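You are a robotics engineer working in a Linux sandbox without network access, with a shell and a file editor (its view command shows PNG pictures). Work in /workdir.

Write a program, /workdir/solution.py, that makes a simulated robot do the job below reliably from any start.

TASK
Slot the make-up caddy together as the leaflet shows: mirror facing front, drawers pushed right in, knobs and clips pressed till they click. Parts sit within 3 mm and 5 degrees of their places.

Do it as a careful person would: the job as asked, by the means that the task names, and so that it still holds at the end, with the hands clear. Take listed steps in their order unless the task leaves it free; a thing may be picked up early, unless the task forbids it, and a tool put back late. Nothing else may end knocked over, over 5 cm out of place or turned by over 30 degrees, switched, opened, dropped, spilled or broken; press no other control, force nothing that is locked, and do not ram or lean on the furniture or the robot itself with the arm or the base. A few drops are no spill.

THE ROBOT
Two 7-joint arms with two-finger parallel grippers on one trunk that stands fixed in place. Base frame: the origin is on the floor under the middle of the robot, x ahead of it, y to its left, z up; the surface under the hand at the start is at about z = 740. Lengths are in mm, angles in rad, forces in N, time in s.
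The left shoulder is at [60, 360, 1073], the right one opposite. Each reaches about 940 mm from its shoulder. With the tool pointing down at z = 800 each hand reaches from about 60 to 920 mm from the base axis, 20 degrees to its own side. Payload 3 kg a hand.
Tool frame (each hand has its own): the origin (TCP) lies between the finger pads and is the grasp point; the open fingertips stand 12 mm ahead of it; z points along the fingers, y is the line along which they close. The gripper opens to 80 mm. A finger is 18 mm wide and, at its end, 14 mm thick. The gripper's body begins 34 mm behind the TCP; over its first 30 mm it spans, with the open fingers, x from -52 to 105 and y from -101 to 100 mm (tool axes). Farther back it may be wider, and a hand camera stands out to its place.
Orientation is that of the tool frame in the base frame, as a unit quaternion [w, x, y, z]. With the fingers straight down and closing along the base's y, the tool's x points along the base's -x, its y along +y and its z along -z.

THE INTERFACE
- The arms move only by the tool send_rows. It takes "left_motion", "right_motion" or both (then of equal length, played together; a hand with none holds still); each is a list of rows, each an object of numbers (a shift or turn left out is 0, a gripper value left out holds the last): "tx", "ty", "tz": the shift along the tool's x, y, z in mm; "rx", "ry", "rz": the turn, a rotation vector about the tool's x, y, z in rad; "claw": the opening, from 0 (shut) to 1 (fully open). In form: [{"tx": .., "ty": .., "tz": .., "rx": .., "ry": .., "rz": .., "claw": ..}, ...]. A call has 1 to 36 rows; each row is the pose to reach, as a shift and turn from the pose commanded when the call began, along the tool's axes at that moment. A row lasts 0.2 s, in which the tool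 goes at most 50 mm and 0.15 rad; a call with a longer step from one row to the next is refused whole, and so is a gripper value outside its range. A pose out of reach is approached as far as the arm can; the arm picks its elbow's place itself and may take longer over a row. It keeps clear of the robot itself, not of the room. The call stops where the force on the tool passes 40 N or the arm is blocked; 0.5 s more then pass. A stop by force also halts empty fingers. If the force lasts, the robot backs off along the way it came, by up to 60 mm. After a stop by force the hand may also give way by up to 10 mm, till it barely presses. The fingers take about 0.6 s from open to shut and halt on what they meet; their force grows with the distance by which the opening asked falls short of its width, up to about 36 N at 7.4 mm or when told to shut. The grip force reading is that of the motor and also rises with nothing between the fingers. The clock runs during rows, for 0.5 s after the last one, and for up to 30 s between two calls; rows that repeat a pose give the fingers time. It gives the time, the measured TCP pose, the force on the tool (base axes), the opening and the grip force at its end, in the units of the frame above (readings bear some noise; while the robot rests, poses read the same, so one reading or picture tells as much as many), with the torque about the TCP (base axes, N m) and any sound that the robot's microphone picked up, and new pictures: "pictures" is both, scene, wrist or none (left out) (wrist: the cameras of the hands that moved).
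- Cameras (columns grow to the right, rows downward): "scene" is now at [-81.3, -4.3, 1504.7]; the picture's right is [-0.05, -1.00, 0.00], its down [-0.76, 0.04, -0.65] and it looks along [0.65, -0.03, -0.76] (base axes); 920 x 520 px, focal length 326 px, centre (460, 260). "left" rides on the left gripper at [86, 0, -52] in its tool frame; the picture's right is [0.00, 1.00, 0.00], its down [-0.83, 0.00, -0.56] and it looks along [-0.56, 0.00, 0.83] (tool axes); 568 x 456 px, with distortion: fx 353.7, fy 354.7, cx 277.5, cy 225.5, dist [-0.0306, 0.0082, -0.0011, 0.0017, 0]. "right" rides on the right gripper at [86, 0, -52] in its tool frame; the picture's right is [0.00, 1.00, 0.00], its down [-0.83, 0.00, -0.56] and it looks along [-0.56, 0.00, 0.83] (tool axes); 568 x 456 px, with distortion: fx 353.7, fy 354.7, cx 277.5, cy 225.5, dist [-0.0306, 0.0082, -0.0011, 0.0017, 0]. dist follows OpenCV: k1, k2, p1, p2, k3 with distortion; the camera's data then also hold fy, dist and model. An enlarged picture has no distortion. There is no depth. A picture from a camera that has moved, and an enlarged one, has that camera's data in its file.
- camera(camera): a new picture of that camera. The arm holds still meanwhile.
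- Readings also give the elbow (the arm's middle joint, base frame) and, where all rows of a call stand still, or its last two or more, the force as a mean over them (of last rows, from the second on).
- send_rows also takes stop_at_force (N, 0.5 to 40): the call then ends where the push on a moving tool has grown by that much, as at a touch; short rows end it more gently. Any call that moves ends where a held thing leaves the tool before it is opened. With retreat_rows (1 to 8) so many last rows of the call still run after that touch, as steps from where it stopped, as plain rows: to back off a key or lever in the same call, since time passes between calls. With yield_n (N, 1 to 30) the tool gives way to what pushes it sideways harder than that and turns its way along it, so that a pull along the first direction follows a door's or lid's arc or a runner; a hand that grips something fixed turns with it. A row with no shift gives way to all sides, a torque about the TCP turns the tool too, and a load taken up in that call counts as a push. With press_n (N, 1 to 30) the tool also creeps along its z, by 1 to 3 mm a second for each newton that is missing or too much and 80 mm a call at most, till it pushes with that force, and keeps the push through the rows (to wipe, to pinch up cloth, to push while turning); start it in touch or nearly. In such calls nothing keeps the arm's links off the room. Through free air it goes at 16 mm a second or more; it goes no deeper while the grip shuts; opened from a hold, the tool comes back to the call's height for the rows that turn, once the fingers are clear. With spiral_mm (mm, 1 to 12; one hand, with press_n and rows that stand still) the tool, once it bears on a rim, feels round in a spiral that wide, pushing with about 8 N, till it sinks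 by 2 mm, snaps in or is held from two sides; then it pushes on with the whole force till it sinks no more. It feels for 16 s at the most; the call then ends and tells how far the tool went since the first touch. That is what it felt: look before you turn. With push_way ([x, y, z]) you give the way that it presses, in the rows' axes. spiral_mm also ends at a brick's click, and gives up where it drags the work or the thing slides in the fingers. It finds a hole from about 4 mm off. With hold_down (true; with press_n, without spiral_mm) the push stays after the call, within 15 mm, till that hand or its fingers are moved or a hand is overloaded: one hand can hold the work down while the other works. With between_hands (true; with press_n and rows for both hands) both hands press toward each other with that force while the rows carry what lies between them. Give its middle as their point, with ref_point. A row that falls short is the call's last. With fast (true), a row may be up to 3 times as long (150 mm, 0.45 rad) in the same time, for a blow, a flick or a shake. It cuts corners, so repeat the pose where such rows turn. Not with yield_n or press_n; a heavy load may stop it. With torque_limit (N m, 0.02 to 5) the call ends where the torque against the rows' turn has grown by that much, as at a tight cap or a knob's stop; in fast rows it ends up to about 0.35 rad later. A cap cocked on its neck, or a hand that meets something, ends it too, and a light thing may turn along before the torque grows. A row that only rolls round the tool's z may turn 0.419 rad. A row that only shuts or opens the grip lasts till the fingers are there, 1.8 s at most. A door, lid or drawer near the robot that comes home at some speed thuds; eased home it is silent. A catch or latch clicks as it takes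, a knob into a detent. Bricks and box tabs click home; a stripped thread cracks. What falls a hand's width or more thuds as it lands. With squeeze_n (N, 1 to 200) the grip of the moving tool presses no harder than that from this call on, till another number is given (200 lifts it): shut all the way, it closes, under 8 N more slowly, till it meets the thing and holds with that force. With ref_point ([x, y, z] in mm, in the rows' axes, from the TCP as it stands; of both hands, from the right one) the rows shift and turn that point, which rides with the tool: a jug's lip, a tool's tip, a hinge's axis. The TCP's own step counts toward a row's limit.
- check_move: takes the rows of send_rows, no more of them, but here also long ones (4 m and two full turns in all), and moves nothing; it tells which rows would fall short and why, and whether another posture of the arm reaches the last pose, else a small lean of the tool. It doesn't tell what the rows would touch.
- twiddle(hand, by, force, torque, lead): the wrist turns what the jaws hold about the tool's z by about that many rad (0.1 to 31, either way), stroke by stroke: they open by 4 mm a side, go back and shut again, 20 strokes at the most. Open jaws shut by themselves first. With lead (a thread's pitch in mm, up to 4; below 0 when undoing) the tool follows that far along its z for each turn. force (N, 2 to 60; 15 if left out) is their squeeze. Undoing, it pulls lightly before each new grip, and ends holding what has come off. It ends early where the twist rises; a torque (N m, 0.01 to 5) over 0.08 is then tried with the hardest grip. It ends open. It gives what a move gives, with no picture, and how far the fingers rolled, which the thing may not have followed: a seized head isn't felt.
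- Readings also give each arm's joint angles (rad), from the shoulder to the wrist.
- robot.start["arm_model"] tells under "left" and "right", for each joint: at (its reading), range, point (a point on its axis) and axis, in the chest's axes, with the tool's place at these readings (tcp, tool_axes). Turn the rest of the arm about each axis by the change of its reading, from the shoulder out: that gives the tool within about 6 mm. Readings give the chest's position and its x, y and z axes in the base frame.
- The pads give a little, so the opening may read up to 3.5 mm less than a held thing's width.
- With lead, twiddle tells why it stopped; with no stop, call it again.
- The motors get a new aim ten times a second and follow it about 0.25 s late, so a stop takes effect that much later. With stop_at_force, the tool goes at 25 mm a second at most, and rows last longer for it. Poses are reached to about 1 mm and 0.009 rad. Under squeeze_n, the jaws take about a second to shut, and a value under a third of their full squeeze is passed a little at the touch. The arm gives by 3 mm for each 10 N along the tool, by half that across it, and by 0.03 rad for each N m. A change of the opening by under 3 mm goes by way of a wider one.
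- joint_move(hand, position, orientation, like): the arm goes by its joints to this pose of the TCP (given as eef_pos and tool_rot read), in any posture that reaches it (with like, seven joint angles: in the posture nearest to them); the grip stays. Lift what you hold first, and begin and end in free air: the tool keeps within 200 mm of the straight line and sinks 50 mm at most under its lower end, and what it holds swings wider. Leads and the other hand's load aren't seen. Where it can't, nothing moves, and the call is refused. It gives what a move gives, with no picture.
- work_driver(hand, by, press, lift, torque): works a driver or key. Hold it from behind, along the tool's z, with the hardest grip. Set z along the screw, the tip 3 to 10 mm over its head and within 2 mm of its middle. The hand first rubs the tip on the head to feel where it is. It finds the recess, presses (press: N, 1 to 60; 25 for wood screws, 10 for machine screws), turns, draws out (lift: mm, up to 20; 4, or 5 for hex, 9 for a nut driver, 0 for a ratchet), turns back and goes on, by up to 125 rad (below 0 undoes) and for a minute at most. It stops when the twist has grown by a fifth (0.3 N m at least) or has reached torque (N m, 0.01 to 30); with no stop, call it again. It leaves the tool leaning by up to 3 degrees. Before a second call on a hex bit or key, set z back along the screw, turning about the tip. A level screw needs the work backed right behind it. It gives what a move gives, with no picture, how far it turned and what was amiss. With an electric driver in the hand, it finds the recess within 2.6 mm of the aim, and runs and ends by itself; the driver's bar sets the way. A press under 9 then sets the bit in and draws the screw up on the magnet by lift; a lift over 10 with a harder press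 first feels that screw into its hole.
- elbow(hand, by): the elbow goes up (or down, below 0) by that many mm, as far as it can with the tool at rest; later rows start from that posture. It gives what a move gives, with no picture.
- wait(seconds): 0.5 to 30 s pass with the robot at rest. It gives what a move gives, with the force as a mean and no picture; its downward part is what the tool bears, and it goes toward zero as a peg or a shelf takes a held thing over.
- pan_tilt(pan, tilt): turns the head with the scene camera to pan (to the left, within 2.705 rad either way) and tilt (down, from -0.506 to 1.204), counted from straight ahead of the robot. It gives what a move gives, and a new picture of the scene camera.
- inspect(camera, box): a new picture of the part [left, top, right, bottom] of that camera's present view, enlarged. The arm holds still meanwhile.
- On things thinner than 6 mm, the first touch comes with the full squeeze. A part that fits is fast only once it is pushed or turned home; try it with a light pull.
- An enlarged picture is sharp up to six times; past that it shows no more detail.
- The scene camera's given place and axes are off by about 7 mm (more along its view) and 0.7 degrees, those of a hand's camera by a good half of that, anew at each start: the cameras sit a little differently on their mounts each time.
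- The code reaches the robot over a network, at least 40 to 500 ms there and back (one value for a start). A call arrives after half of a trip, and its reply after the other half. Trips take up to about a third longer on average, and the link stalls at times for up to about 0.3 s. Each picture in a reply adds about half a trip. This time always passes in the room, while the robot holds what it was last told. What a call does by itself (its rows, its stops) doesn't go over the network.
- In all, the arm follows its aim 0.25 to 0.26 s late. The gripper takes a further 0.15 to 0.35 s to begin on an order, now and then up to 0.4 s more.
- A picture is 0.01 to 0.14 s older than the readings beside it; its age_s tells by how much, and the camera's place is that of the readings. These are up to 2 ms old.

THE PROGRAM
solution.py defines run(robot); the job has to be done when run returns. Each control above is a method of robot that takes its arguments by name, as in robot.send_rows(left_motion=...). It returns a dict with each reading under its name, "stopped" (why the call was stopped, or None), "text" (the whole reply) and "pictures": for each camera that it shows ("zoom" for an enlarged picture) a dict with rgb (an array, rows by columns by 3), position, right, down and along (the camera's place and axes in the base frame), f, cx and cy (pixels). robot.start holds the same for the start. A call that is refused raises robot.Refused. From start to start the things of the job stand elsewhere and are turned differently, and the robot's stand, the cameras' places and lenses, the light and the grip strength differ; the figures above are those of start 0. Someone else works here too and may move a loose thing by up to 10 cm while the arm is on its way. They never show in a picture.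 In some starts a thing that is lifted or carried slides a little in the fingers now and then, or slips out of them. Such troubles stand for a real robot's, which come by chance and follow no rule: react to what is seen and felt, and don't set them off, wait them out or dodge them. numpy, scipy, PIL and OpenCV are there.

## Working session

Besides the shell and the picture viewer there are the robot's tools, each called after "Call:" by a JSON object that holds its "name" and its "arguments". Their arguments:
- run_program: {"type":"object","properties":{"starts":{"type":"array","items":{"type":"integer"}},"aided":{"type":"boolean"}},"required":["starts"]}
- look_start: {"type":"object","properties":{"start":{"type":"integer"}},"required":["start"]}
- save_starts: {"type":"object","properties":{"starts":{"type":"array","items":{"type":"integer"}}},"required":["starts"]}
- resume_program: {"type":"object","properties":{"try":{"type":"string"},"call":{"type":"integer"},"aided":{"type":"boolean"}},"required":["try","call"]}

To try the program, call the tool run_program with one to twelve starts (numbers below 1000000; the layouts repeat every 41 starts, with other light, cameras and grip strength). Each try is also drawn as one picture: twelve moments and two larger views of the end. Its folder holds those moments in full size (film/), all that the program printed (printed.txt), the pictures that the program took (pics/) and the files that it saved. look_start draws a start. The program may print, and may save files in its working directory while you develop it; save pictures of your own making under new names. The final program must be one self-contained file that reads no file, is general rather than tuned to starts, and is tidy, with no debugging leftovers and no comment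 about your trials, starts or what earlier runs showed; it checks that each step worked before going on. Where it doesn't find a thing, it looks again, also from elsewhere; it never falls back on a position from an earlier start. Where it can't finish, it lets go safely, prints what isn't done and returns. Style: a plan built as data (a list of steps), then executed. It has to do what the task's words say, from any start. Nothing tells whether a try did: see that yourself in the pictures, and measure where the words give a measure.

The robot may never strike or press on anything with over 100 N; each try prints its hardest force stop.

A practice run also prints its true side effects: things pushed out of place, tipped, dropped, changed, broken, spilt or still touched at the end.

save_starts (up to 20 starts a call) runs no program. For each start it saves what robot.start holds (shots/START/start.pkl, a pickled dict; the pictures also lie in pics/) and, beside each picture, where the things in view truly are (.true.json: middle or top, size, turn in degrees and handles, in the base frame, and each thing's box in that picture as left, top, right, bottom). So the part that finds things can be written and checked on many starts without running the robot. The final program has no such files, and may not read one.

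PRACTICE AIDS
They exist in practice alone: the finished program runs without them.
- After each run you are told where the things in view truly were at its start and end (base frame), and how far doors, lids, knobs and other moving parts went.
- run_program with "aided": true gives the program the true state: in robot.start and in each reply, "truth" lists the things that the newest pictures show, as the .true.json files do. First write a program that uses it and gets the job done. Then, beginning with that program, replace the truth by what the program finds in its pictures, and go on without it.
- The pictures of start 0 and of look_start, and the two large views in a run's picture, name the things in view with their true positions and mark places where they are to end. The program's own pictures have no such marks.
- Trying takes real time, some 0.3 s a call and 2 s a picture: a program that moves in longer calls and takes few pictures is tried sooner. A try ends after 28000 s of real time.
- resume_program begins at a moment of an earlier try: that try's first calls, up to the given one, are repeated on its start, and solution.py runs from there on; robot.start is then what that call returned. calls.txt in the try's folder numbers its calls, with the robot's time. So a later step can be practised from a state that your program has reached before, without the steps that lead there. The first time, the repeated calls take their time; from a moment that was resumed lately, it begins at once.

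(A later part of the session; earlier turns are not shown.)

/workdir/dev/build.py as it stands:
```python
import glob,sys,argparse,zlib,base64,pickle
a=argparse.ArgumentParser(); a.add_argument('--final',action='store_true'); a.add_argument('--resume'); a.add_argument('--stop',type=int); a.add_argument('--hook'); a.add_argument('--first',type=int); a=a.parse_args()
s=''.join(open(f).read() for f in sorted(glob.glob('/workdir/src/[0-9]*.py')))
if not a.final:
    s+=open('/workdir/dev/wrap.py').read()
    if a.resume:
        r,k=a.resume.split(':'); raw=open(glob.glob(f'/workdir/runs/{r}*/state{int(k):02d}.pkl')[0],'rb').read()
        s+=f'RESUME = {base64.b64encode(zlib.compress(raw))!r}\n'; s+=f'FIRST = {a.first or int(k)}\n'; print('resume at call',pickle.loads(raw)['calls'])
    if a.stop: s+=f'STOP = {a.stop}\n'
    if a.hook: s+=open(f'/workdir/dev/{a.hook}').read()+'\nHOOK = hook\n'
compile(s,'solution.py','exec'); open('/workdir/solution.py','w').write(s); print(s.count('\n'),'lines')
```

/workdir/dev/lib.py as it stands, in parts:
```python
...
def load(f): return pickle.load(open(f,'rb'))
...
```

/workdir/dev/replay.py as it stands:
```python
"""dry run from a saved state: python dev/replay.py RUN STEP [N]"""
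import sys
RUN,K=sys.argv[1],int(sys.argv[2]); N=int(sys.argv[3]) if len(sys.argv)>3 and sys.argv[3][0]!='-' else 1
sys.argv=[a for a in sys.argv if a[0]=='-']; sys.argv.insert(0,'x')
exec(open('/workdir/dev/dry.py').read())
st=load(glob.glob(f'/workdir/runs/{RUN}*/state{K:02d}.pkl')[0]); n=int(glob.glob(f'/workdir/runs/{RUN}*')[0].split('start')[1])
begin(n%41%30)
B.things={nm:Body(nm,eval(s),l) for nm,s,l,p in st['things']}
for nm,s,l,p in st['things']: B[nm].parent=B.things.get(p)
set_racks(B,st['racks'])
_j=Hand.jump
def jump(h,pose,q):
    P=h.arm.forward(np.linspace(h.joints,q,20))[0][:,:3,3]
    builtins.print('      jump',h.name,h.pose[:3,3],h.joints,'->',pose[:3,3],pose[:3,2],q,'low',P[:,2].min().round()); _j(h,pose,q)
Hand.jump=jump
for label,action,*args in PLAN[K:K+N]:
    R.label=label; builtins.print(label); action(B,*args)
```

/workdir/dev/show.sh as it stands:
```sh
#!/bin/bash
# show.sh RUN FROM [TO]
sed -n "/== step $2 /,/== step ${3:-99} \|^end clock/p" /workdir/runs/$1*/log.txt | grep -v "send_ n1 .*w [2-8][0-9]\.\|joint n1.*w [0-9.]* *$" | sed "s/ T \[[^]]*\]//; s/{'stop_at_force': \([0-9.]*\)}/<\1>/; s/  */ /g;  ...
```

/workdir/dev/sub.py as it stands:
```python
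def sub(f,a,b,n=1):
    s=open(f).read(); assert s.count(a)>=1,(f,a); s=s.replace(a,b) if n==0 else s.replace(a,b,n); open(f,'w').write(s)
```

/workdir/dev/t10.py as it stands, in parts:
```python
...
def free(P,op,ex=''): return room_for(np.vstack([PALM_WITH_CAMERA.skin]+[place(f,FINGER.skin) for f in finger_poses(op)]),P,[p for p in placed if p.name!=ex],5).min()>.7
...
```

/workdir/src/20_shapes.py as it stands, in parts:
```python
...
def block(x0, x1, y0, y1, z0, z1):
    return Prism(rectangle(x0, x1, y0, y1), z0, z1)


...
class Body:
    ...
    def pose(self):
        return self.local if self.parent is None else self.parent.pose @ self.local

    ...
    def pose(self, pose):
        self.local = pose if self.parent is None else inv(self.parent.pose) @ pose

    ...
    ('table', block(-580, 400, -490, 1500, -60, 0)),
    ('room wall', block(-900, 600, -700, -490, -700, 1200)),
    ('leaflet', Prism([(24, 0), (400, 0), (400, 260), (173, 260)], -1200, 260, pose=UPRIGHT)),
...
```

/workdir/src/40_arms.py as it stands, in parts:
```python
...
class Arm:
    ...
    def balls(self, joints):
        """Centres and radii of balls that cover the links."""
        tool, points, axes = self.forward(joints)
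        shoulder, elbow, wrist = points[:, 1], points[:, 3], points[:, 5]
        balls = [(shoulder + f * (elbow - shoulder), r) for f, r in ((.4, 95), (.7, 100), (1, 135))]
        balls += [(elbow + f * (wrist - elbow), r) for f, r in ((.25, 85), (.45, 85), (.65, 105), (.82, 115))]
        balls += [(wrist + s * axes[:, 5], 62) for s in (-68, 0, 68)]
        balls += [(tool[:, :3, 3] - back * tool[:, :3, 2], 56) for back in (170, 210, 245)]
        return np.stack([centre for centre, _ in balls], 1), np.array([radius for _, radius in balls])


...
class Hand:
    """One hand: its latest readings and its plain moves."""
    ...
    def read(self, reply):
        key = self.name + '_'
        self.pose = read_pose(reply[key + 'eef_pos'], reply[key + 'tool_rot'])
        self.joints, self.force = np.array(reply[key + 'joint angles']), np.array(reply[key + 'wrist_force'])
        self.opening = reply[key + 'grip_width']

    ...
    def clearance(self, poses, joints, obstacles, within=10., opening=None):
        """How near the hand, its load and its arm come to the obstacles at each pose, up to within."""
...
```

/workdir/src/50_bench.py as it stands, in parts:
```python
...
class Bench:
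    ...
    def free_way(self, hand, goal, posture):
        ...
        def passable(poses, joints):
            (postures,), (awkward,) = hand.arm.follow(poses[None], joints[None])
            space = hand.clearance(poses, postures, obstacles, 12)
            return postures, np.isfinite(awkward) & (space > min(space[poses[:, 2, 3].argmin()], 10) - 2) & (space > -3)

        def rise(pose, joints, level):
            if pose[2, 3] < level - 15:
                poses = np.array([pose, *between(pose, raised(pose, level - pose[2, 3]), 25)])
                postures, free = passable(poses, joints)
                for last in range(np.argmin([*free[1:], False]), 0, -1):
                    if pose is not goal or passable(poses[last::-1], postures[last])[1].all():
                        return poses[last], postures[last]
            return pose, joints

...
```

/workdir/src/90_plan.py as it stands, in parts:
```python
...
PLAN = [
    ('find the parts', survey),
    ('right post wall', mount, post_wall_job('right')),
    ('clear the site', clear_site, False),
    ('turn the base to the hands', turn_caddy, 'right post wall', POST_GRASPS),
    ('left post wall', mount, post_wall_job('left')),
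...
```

```bash
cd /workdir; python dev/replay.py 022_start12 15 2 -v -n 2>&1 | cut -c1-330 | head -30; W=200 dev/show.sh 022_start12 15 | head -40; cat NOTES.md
```

```text
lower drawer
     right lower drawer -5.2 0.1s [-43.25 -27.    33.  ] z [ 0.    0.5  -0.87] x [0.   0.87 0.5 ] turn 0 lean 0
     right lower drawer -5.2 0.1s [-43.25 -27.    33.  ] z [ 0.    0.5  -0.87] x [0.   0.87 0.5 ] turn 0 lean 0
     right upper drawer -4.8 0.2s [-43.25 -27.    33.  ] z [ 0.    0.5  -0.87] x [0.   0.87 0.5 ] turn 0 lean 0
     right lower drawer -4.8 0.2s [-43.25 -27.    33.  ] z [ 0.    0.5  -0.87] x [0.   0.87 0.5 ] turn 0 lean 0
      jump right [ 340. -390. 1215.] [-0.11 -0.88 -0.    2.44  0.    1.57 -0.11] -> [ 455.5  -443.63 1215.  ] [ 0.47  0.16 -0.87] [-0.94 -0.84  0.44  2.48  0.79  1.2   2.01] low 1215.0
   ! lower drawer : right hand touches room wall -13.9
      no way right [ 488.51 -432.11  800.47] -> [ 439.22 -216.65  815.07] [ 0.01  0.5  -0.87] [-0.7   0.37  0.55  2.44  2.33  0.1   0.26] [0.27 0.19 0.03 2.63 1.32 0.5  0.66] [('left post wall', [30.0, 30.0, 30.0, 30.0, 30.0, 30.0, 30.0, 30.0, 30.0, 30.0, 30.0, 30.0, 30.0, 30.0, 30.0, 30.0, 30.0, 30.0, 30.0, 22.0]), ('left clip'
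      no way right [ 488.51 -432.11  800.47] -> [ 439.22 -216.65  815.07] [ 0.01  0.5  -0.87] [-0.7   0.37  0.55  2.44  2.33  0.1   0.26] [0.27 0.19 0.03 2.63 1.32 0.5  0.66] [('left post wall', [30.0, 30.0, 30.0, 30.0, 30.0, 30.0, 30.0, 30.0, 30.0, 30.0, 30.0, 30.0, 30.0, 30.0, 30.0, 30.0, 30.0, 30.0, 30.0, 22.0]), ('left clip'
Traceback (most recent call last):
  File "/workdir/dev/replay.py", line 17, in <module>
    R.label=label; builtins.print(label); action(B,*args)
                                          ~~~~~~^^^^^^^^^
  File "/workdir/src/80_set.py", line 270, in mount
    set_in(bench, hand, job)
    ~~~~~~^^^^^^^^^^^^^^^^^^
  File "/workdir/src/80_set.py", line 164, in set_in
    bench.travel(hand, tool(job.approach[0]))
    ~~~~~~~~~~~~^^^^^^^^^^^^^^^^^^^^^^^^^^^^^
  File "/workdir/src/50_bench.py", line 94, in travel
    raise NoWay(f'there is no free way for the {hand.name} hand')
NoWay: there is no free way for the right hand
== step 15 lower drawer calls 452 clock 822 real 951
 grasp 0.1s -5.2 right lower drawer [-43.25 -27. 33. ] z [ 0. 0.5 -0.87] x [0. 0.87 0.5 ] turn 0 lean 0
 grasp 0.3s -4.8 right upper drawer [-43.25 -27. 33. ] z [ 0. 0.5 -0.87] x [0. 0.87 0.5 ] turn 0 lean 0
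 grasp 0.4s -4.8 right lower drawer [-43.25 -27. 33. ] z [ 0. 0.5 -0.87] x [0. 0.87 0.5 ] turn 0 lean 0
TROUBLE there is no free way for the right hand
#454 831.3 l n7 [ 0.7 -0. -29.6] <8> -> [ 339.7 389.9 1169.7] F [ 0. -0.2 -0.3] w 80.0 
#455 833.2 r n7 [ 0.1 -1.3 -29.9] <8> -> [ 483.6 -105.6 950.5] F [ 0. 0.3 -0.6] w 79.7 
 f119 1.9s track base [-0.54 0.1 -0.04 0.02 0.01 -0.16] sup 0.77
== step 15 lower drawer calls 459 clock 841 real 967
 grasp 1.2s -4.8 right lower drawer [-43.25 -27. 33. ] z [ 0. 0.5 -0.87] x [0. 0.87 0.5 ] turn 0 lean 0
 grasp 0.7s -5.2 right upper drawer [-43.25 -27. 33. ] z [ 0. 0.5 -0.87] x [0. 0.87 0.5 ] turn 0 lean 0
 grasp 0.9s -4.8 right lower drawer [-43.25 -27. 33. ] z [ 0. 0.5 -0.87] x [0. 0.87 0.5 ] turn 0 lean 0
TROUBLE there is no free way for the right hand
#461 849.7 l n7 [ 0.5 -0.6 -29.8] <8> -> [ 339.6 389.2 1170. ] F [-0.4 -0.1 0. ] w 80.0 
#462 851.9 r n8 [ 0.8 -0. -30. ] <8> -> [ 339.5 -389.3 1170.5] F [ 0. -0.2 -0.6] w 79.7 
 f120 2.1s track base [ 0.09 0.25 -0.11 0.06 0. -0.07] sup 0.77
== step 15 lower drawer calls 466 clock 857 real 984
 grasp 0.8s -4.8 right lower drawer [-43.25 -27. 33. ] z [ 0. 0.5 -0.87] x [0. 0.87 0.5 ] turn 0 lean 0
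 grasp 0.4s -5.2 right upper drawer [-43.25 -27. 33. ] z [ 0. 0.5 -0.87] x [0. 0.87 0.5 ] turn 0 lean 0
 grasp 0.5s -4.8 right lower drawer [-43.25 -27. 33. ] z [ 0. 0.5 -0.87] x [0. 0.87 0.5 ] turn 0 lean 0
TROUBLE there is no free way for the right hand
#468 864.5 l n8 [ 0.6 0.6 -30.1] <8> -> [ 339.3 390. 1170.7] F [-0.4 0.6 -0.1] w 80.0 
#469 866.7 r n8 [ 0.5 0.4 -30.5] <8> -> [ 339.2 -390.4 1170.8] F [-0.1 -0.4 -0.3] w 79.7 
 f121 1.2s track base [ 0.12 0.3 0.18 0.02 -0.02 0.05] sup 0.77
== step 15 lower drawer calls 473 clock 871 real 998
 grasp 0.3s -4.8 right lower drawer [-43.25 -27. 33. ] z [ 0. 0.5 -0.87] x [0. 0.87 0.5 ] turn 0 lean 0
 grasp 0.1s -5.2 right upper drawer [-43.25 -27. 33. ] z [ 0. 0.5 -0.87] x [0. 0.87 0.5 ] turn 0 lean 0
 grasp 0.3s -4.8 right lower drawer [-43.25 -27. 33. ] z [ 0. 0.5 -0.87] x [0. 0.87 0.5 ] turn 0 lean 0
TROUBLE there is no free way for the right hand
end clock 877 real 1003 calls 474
```

```bash
cd /workdir; cat > /tmp/dbg.py <<'EOF'
import sys
sys.argv=['x','022_start12','15','1']
s=open('/workdir/dev/replay.py').read()
s=s.replace("for label,action,*args in PLAN[K:K+N]:","""_l=Hand.line
def line(h,*p,**k):
    r=_l(h,*p,**k); builtins.print('      line',sys._getframe(1).f_code.co_name,h.pose[:3,3],h.joints,h.clearance(h.pose[None],h.joints[None],B.surroundings[1:2],60)); return r
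Hand.line=line
builtins.print(B.racks[:3,3])
for label,action,*args in PLAN[K:K+N]:""")
exec(s)
EOF
python /tmp/dbg.py 2>&1 | head -20
```

```text
[792.72 -75.12 740.08]
lower drawer
      line travel [ 340. -390. 1215.] [-0.11 -0.88 -0.    2.44  0.    1.57 -0.11] [53.99]
      jump right [ 340. -390. 1215.] [-0.11 -0.88 -0.    2.44  0.    1.57 -0.11] -> [ 455.5  -443.63 1215.  ] [ 0.47  0.16 -0.87] [-0.94 -0.84  0.44  2.48  0.79  1.2   2.01] low 1215.0
      line travel [ 455.5  -443.63  833.12] [-0.85  0.18  0.7   2.62  2.08  0.15  0.56] [2.91]
   ! lower drawer : right hand touches room wall -13.9
      line close_on [ 478.13 -435.73  791.53] [-0.68  0.37  0.51  2.46  2.35  0.14  0.22] [-13.93]
      line close_on [ 488.51 -432.11  772.47] [-0.6   0.44  0.43  2.4   2.43  0.15  0.14] [-17.31]
      line take [ 488.51 -432.11  800.47] [-0.7   0.37  0.55  2.44  2.33  0.1   0.26] [-13.12]
Traceback (most recent call last):
  File "/tmp/dbg.py", line 10, in <module>
    exec(s)
    ~~~~^^^
  File "<string>", line 22, in <module>
  File "/workdir/src/80_set.py", line 270, in mount
    set_in(bench, hand, job)
    ~~~~~~^^^^^^^^^^^^^^^^^^
  File "/workdir/src/80_set.py", line 164, in set_in
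    bench.travel(hand, tool(job.approach[0]))
    ~~~~~~~~~~~~^^^^^^^^^^^^^^^^^^^^^^^^^^^^^
```

```bash
cd /workdir; python - <<'EOF'
exec(open('dev/sub.py').read())
f='src/50_bench.py'
sub(f,"""                for last in range(np.argmin([*free[1:], False]), 0, -1):
                    if pose is not goal or passable(poses[last::-1], postures[last])[1].all():
                        return poses[last], postures[last]
""","""                for last in range(np.argmin([*free[1:], False]), 0, -1):
                    if pose is not goal or leads_to_goal(*passable(poses[last::-1], postures[last])):
                        return poses[last], postures[last]
""")
sub(f,"""        def rise(pose, joints, level):""","""        def leads_to_goal(postures, free):
            return free.all() and abs(postures[-1] - posture).max() < .5

        def rise(pose, joints, level):""")
EOF
python /tmp/dbg.py 2>&1 | head -30
```

```text
[792.72 -75.12 740.08]
lower drawer
      line travel [ 340. -390. 1215.] [-0.11 -0.88 -0.    2.44  0.    1.57 -0.11] [53.99]
      jump right [ 340. -390. 1215.] [-0.11 -0.88 -0.    2.44  0.    1.57 -0.11] -> [ 455.5  -443.63 1143.4 ] [ 0.47  0.16 -0.87] [-0.74 -0.77  0.37  2.65  0.77  0.95  2.01] low 1143.0
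      line travel [ 455.5  -443.63  833.12] [-0.55  0.15  0.4   2.63  2.04  0.2   0.63] [2.91]
      line close_on [ 478.13 -435.73  791.53] [-0.47  0.33  0.32  2.49  2.27  0.19  0.36] [10.85]
      line close_on [ 488.51 -432.11  772.47] [-0.43  0.41  0.28  2.43  2.34  0.2   0.29] [7.91]
      line take [ 488.51 -432.11  800.47] [-0.48  0.33  0.36  2.47  2.23  0.17  0.42] [13.8]
      line travel [ 488.51 -432.11 1215.  ] [-1.04 -0.8   0.57  2.41  0.87  1.2   2.01] [14.49]
      jump right [ 488.51 -432.11 1215.  ] [-1.04 -0.8   0.57  2.41  0.87  1.2   2.01] -> [ 439.22 -216.65 1215.  ] [ 0.01  0.5  -0.87] [ 0.15 -0.57 -0.01  2.33  0.53  1.32  1.62] low 1215.0
      line travel [ 439.22 -216.65  815.07] [0.3  0.19 0.   2.63 1.32 0.51 0.66] [60.]
      jump left [ 340.  390. 1140.] [-0.1  -0.91 -0.    2.65 -0.    1.4  -0.1 ] -> [ 614.26 -107.    915.01] [-0.33 -0.12 -0.93] [ 0.6   0.87  0.04  1.13  0.28  1.36 -2.26] low 915.0
      line set_in [ 439.35 -205.98  786.23] [0.31 0.29 0.03 2.58 1.44 0.48 0.56] [60.]
      line feed [ 441.08 -134.04  786.23] [0.4  0.34 0.11 2.5  1.52 0.41 0.64] [60.]
      line let_go [ 440.77 -146.54  807.88] [0.39 0.26 0.09 2.55 1.44 0.43 0.71] [60.]
      line let_go [ 440.22 -169.03  846.85] [0.37 0.11 0.05 2.63 1.27 0.49 0.84] [60.]
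      jump left [ 614.26 -107.    915.01] [ 0.6   0.87  0.04  1.13  0.28  1.36 -2.26] -> [ 645.74 -108.34 1009.44] [-0.14 -0.   -0.99] [ 0.65  0.85  0.01  0.92  0.08  1.48 -2.5 ] low 915.0
      jump right [ 440.22 -169.03  846.85] [0.37 0.11 0.05 2.63 1.27 0.49 0.84] -> [ 482.37 -213.78  811.3 ] [ 0.02  0.77 -0.64] [0.06 0.34 0.05 2.47 1.41 0.86 0.43] low 811.0
      line reach_for [ 483.13 -183.14  785.58] [0.09 0.43 0.09 2.43 1.51 0.82 0.38] [60.]
      line push_home [ 484.52 -126.95  785.58] [0.16 0.46 0.15 2.38 1.61 0.75 0.4 ] [60.]
      line draw_back [ 484.27 -136.95  785.58] [0.15 0.45 0.14 2.39 1.59 0.76 0.4 ] [60.]
      line draw_back [ 483.14 -182.9   824.15] [0.09 0.31 0.09 2.47 1.45 0.83 0.47] [60.]
      jump left [ 645.74 -108.34 1009.44] [ 0.65  0.85  0.01  0.92  0.08  1.48 -2.5 ] -> [ 636.8  -121.17 1009.44] [-0.13  0.04 -0.99] [ 0.68  0.9   0.01  0.83  0.04  1.54 -2.81] low 1009.0
```

```bash
cd /workdir; python - <<'EOF'
exec(open('dev/sub.py').read())
sub('src/40_arms.py',"(.7, 100), (1, 135))]","(.7, 100), (1, 155))]")
EOF
python /tmp/dbg.py 2>&1 | head -12; python - <<'EOF'
import json
for n in range(30):
    t=json.load(open(f'/workdir/shots/{n}/pics/000_scene.true.json')); t=t['things'] if isinstance(t,dict) else t
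    print(n,[x['centre'][:2] for x in t if x['name']=='long back board'][0],end='; ')
EOF
python dev/build.py --stop 1
```

```text
[792.72 -75.12 740.08]
lower drawer
      line travel [ 340. -390. 1215.] [-0.11 -0.88 -0.    2.44  0.    1.57 -0.11] [53.99]
      jump right [ 340. -390. 1215.] [-0.11 -0.88 -0.    2.44  0.    1.57 -0.11] -> [ 455.5  -443.63 1143.4 ] [ 0.47  0.16 -0.87] [-0.74 -0.77  0.37  2.65  0.77  0.95  2.01] low 1143.0
      line travel [ 455.5  -443.63  833.12] [-0.55  0.15  0.4   2.63  2.04  0.2   0.63] [2.91]
   ! lower drawer : right hand touches room wall -8.1
      line close_on [ 478.13 -435.73  791.53] [-0.47  0.33  0.32  2.49  2.27  0.19  0.36] [-8.09]
      line close_on [ 488.51 -432.11  772.47] [-0.43  0.41  0.28  2.43  2.34  0.2   0.29] [-12.09]
      line take [ 488.51 -432.11  800.47] [-0.48  0.33  0.36  2.47  2.23  0.17  0.42] [-6.2]
      line travel [ 488.51 -432.11 1215.  ] [-1.04 -0.8   0.57  2.41  0.87  1.2   2.01] [14.49]
      jump right [ 488.51 -432.11 1215.  ] [-1.04 -0.8   0.57  2.41  0.87  1.2   2.01] -> [ 439.22 -216.65 1215.  ] [ 0.01  0.5  -0.87] [ 0.15 -0.57 -0.01  2.33  0.53  1.32  1.62] low 1215.0
      line travel [ 439.22 -216.65  815.07] [0.3  0.19 0.   2.63 1.32 0.51 0.66] [60.]
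0 [793.0, -75.0]; 1 [843.0, -75.0]; 2 [793.0, -125.0]; 3 [793.0, -175.0]; 4 [793.0, -175.0]; 5 [793.0, -125.0]; 6 [793.0, -75.0]; 7 [843.0, -75.0]; 8 [793.0, -75.0]; 9 [793.0, -75.0]; 10 [793.0, -75.0]; 11 [793.0, -75.0]; 12 [793.0, -75.0]; 13 [793.0, -75.0]; 14 [793.0, -75.0]; 15 [793.0, -75.0]; 16 [793.0, -75.0]; 17 [793.0, -75.0]; 18 [793.0, -75.0]; 19 [793.0, -175.0]; 20 [843.0, -125.0]; 21 [843.0, -75.0]; 22 [793.0, -125.0]; 23 [793.0, -75.0]; 24 [793.0, -75.0]; 25 [793.0, -175.0]; 26 [793.0, -75.0]; 27 [793.0, -75.0]; 28 [793.0, -175.0]; 29 [793.0, -175.0]; 2697 lines
```

```bash
cd /workdir; python - <<'EOF'
exec(open('dev/sub.py').read())
sub('src/40_arms.py',"(.7, 100), (1, 155))]","(.7, 100), (1, 145))]")
sub('src/20_shapes.py',"block(-900, 600, -700, -490, -700, 1200)","block(-900, 600, -700, -478, -700, 1200)")
sub('src/50_bench.py',"abs(postures[-1] - posture).max() < .5","abs(postures[-1] - posture).max() < .3")
EOF
python /tmp/dbg.py 2>&1 | head -22; python dev/build.py --stop 1
```

```text
[792.72 -75.12 740.08]
lower drawer
      jump right [ 340. -390. 1140.] [-0.11 -0.91 -0.    2.65  0.    1.4  -0.11] -> [ 390.4  -305.08  833.35] [ 0.28 -0.41 -0.87] [ 0.22 -0.02  0.    2.85 -1.39  0.49 -0.62] low 833.0
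      line close_on [ 403.82 -324.94  791.76] [ 0.18  0.18 -0.04  2.76 -1.64  0.46 -0.42] [60.]
      line close_on [ 409.98 -334.05  772.71] [ 0.17  0.26 -0.05  2.71 -1.74  0.45 -0.34] [60.]
      line take [ 409.98 -334.05  800.71] [ 0.17  0.15 -0.06  2.76 -1.62  0.45 -0.48] [60.]
      line travel [ 409.98 -334.05  945.  ] [ 0.25 -0.43 -0.07  2.92 -0.93  0.65 -1.22] [26.92]
      jump right [ 409.98 -334.05  945.  ] [ 0.25 -0.43 -0.07  2.92 -0.93  0.65 -1.22] -> [ 439.22 -216.65  945.  ] [ 0.01  0.5  -0.87] [ 0.24 -0.23 -0.    2.72  0.86  0.69  1.15] low 934.0
      line travel [ 439.22 -216.65  815.07] [0.29 0.19 0.01 2.63 1.32 0.5  0.66] [60.]
      jump left [ 340.  390. 1140.] [-0.1  -0.91 -0.    2.65 -0.    1.4  -0.1 ] -> [ 614.26 -107.    915.01] [-0.33 -0.12 -0.93] [ 0.6   0.87  0.04  1.13  0.28  1.36 -2.26] low 915.0
      line set_in [ 439.35 -205.98  786.23] [0.3  0.29 0.04 2.58 1.44 0.48 0.56] [60.]
      line feed [ 441.08 -134.04  786.23] [0.39 0.34 0.12 2.5  1.52 0.41 0.64] [60.]
      line let_go [ 440.77 -146.54  807.88] [0.38 0.26 0.1  2.55 1.43 0.43 0.71] [60.]
      line let_go [ 440.22 -169.03  846.85] [0.36 0.11 0.06 2.63 1.27 0.49 0.84] [60.]
      jump left [ 614.26 -107.    915.01] [ 0.6   0.87  0.04  1.13  0.28  1.36 -2.26] -> [ 645.74 -108.34 1009.44] [-0.14 -0.   -0.99] [ 0.65  0.85  0.01  0.92  0.08  1.48 -2.5 ] low 915.0
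      jump right [ 440.22 -169.03  846.85] [0.36 0.11 0.06 2.63 1.27 0.49 0.84] -> [ 482.37 -213.78  811.3 ] [ 0.02  0.77 -0.64] [0.06 0.34 0.05 2.47 1.41 0.86 0.43] low 811.0
      line reach_for [ 483.13 -183.14  785.58] [0.09 0.43 0.09 2.43 1.51 0.82 0.38] [60.]
      line push_home [ 484.52 -126.95  785.58] [0.16 0.46 0.15 2.38 1.61 0.75 0.4 ] [60.]
      line draw_back [ 484.27 -136.95  785.58] [0.15 0.45 0.14 2.39 1.59 0.76 0.4 ] [60.]
      line draw_back [ 483.14 -182.9   824.15] [0.09 0.31 0.09 2.47 1.45 0.83 0.47] [60.]
      jump left [ 645.74 -108.34 1009.44] [ 0.65  0.85  0.01  0.92  0.08  1.48 -2.5 ] -> [ 636.8  -121.17 1009.44] [-0.13  0.04 -0.99] [ 0.68  0.9   0.01  0.83  0.04  1.54 -2.81] low 1009.0
2697 lines
```

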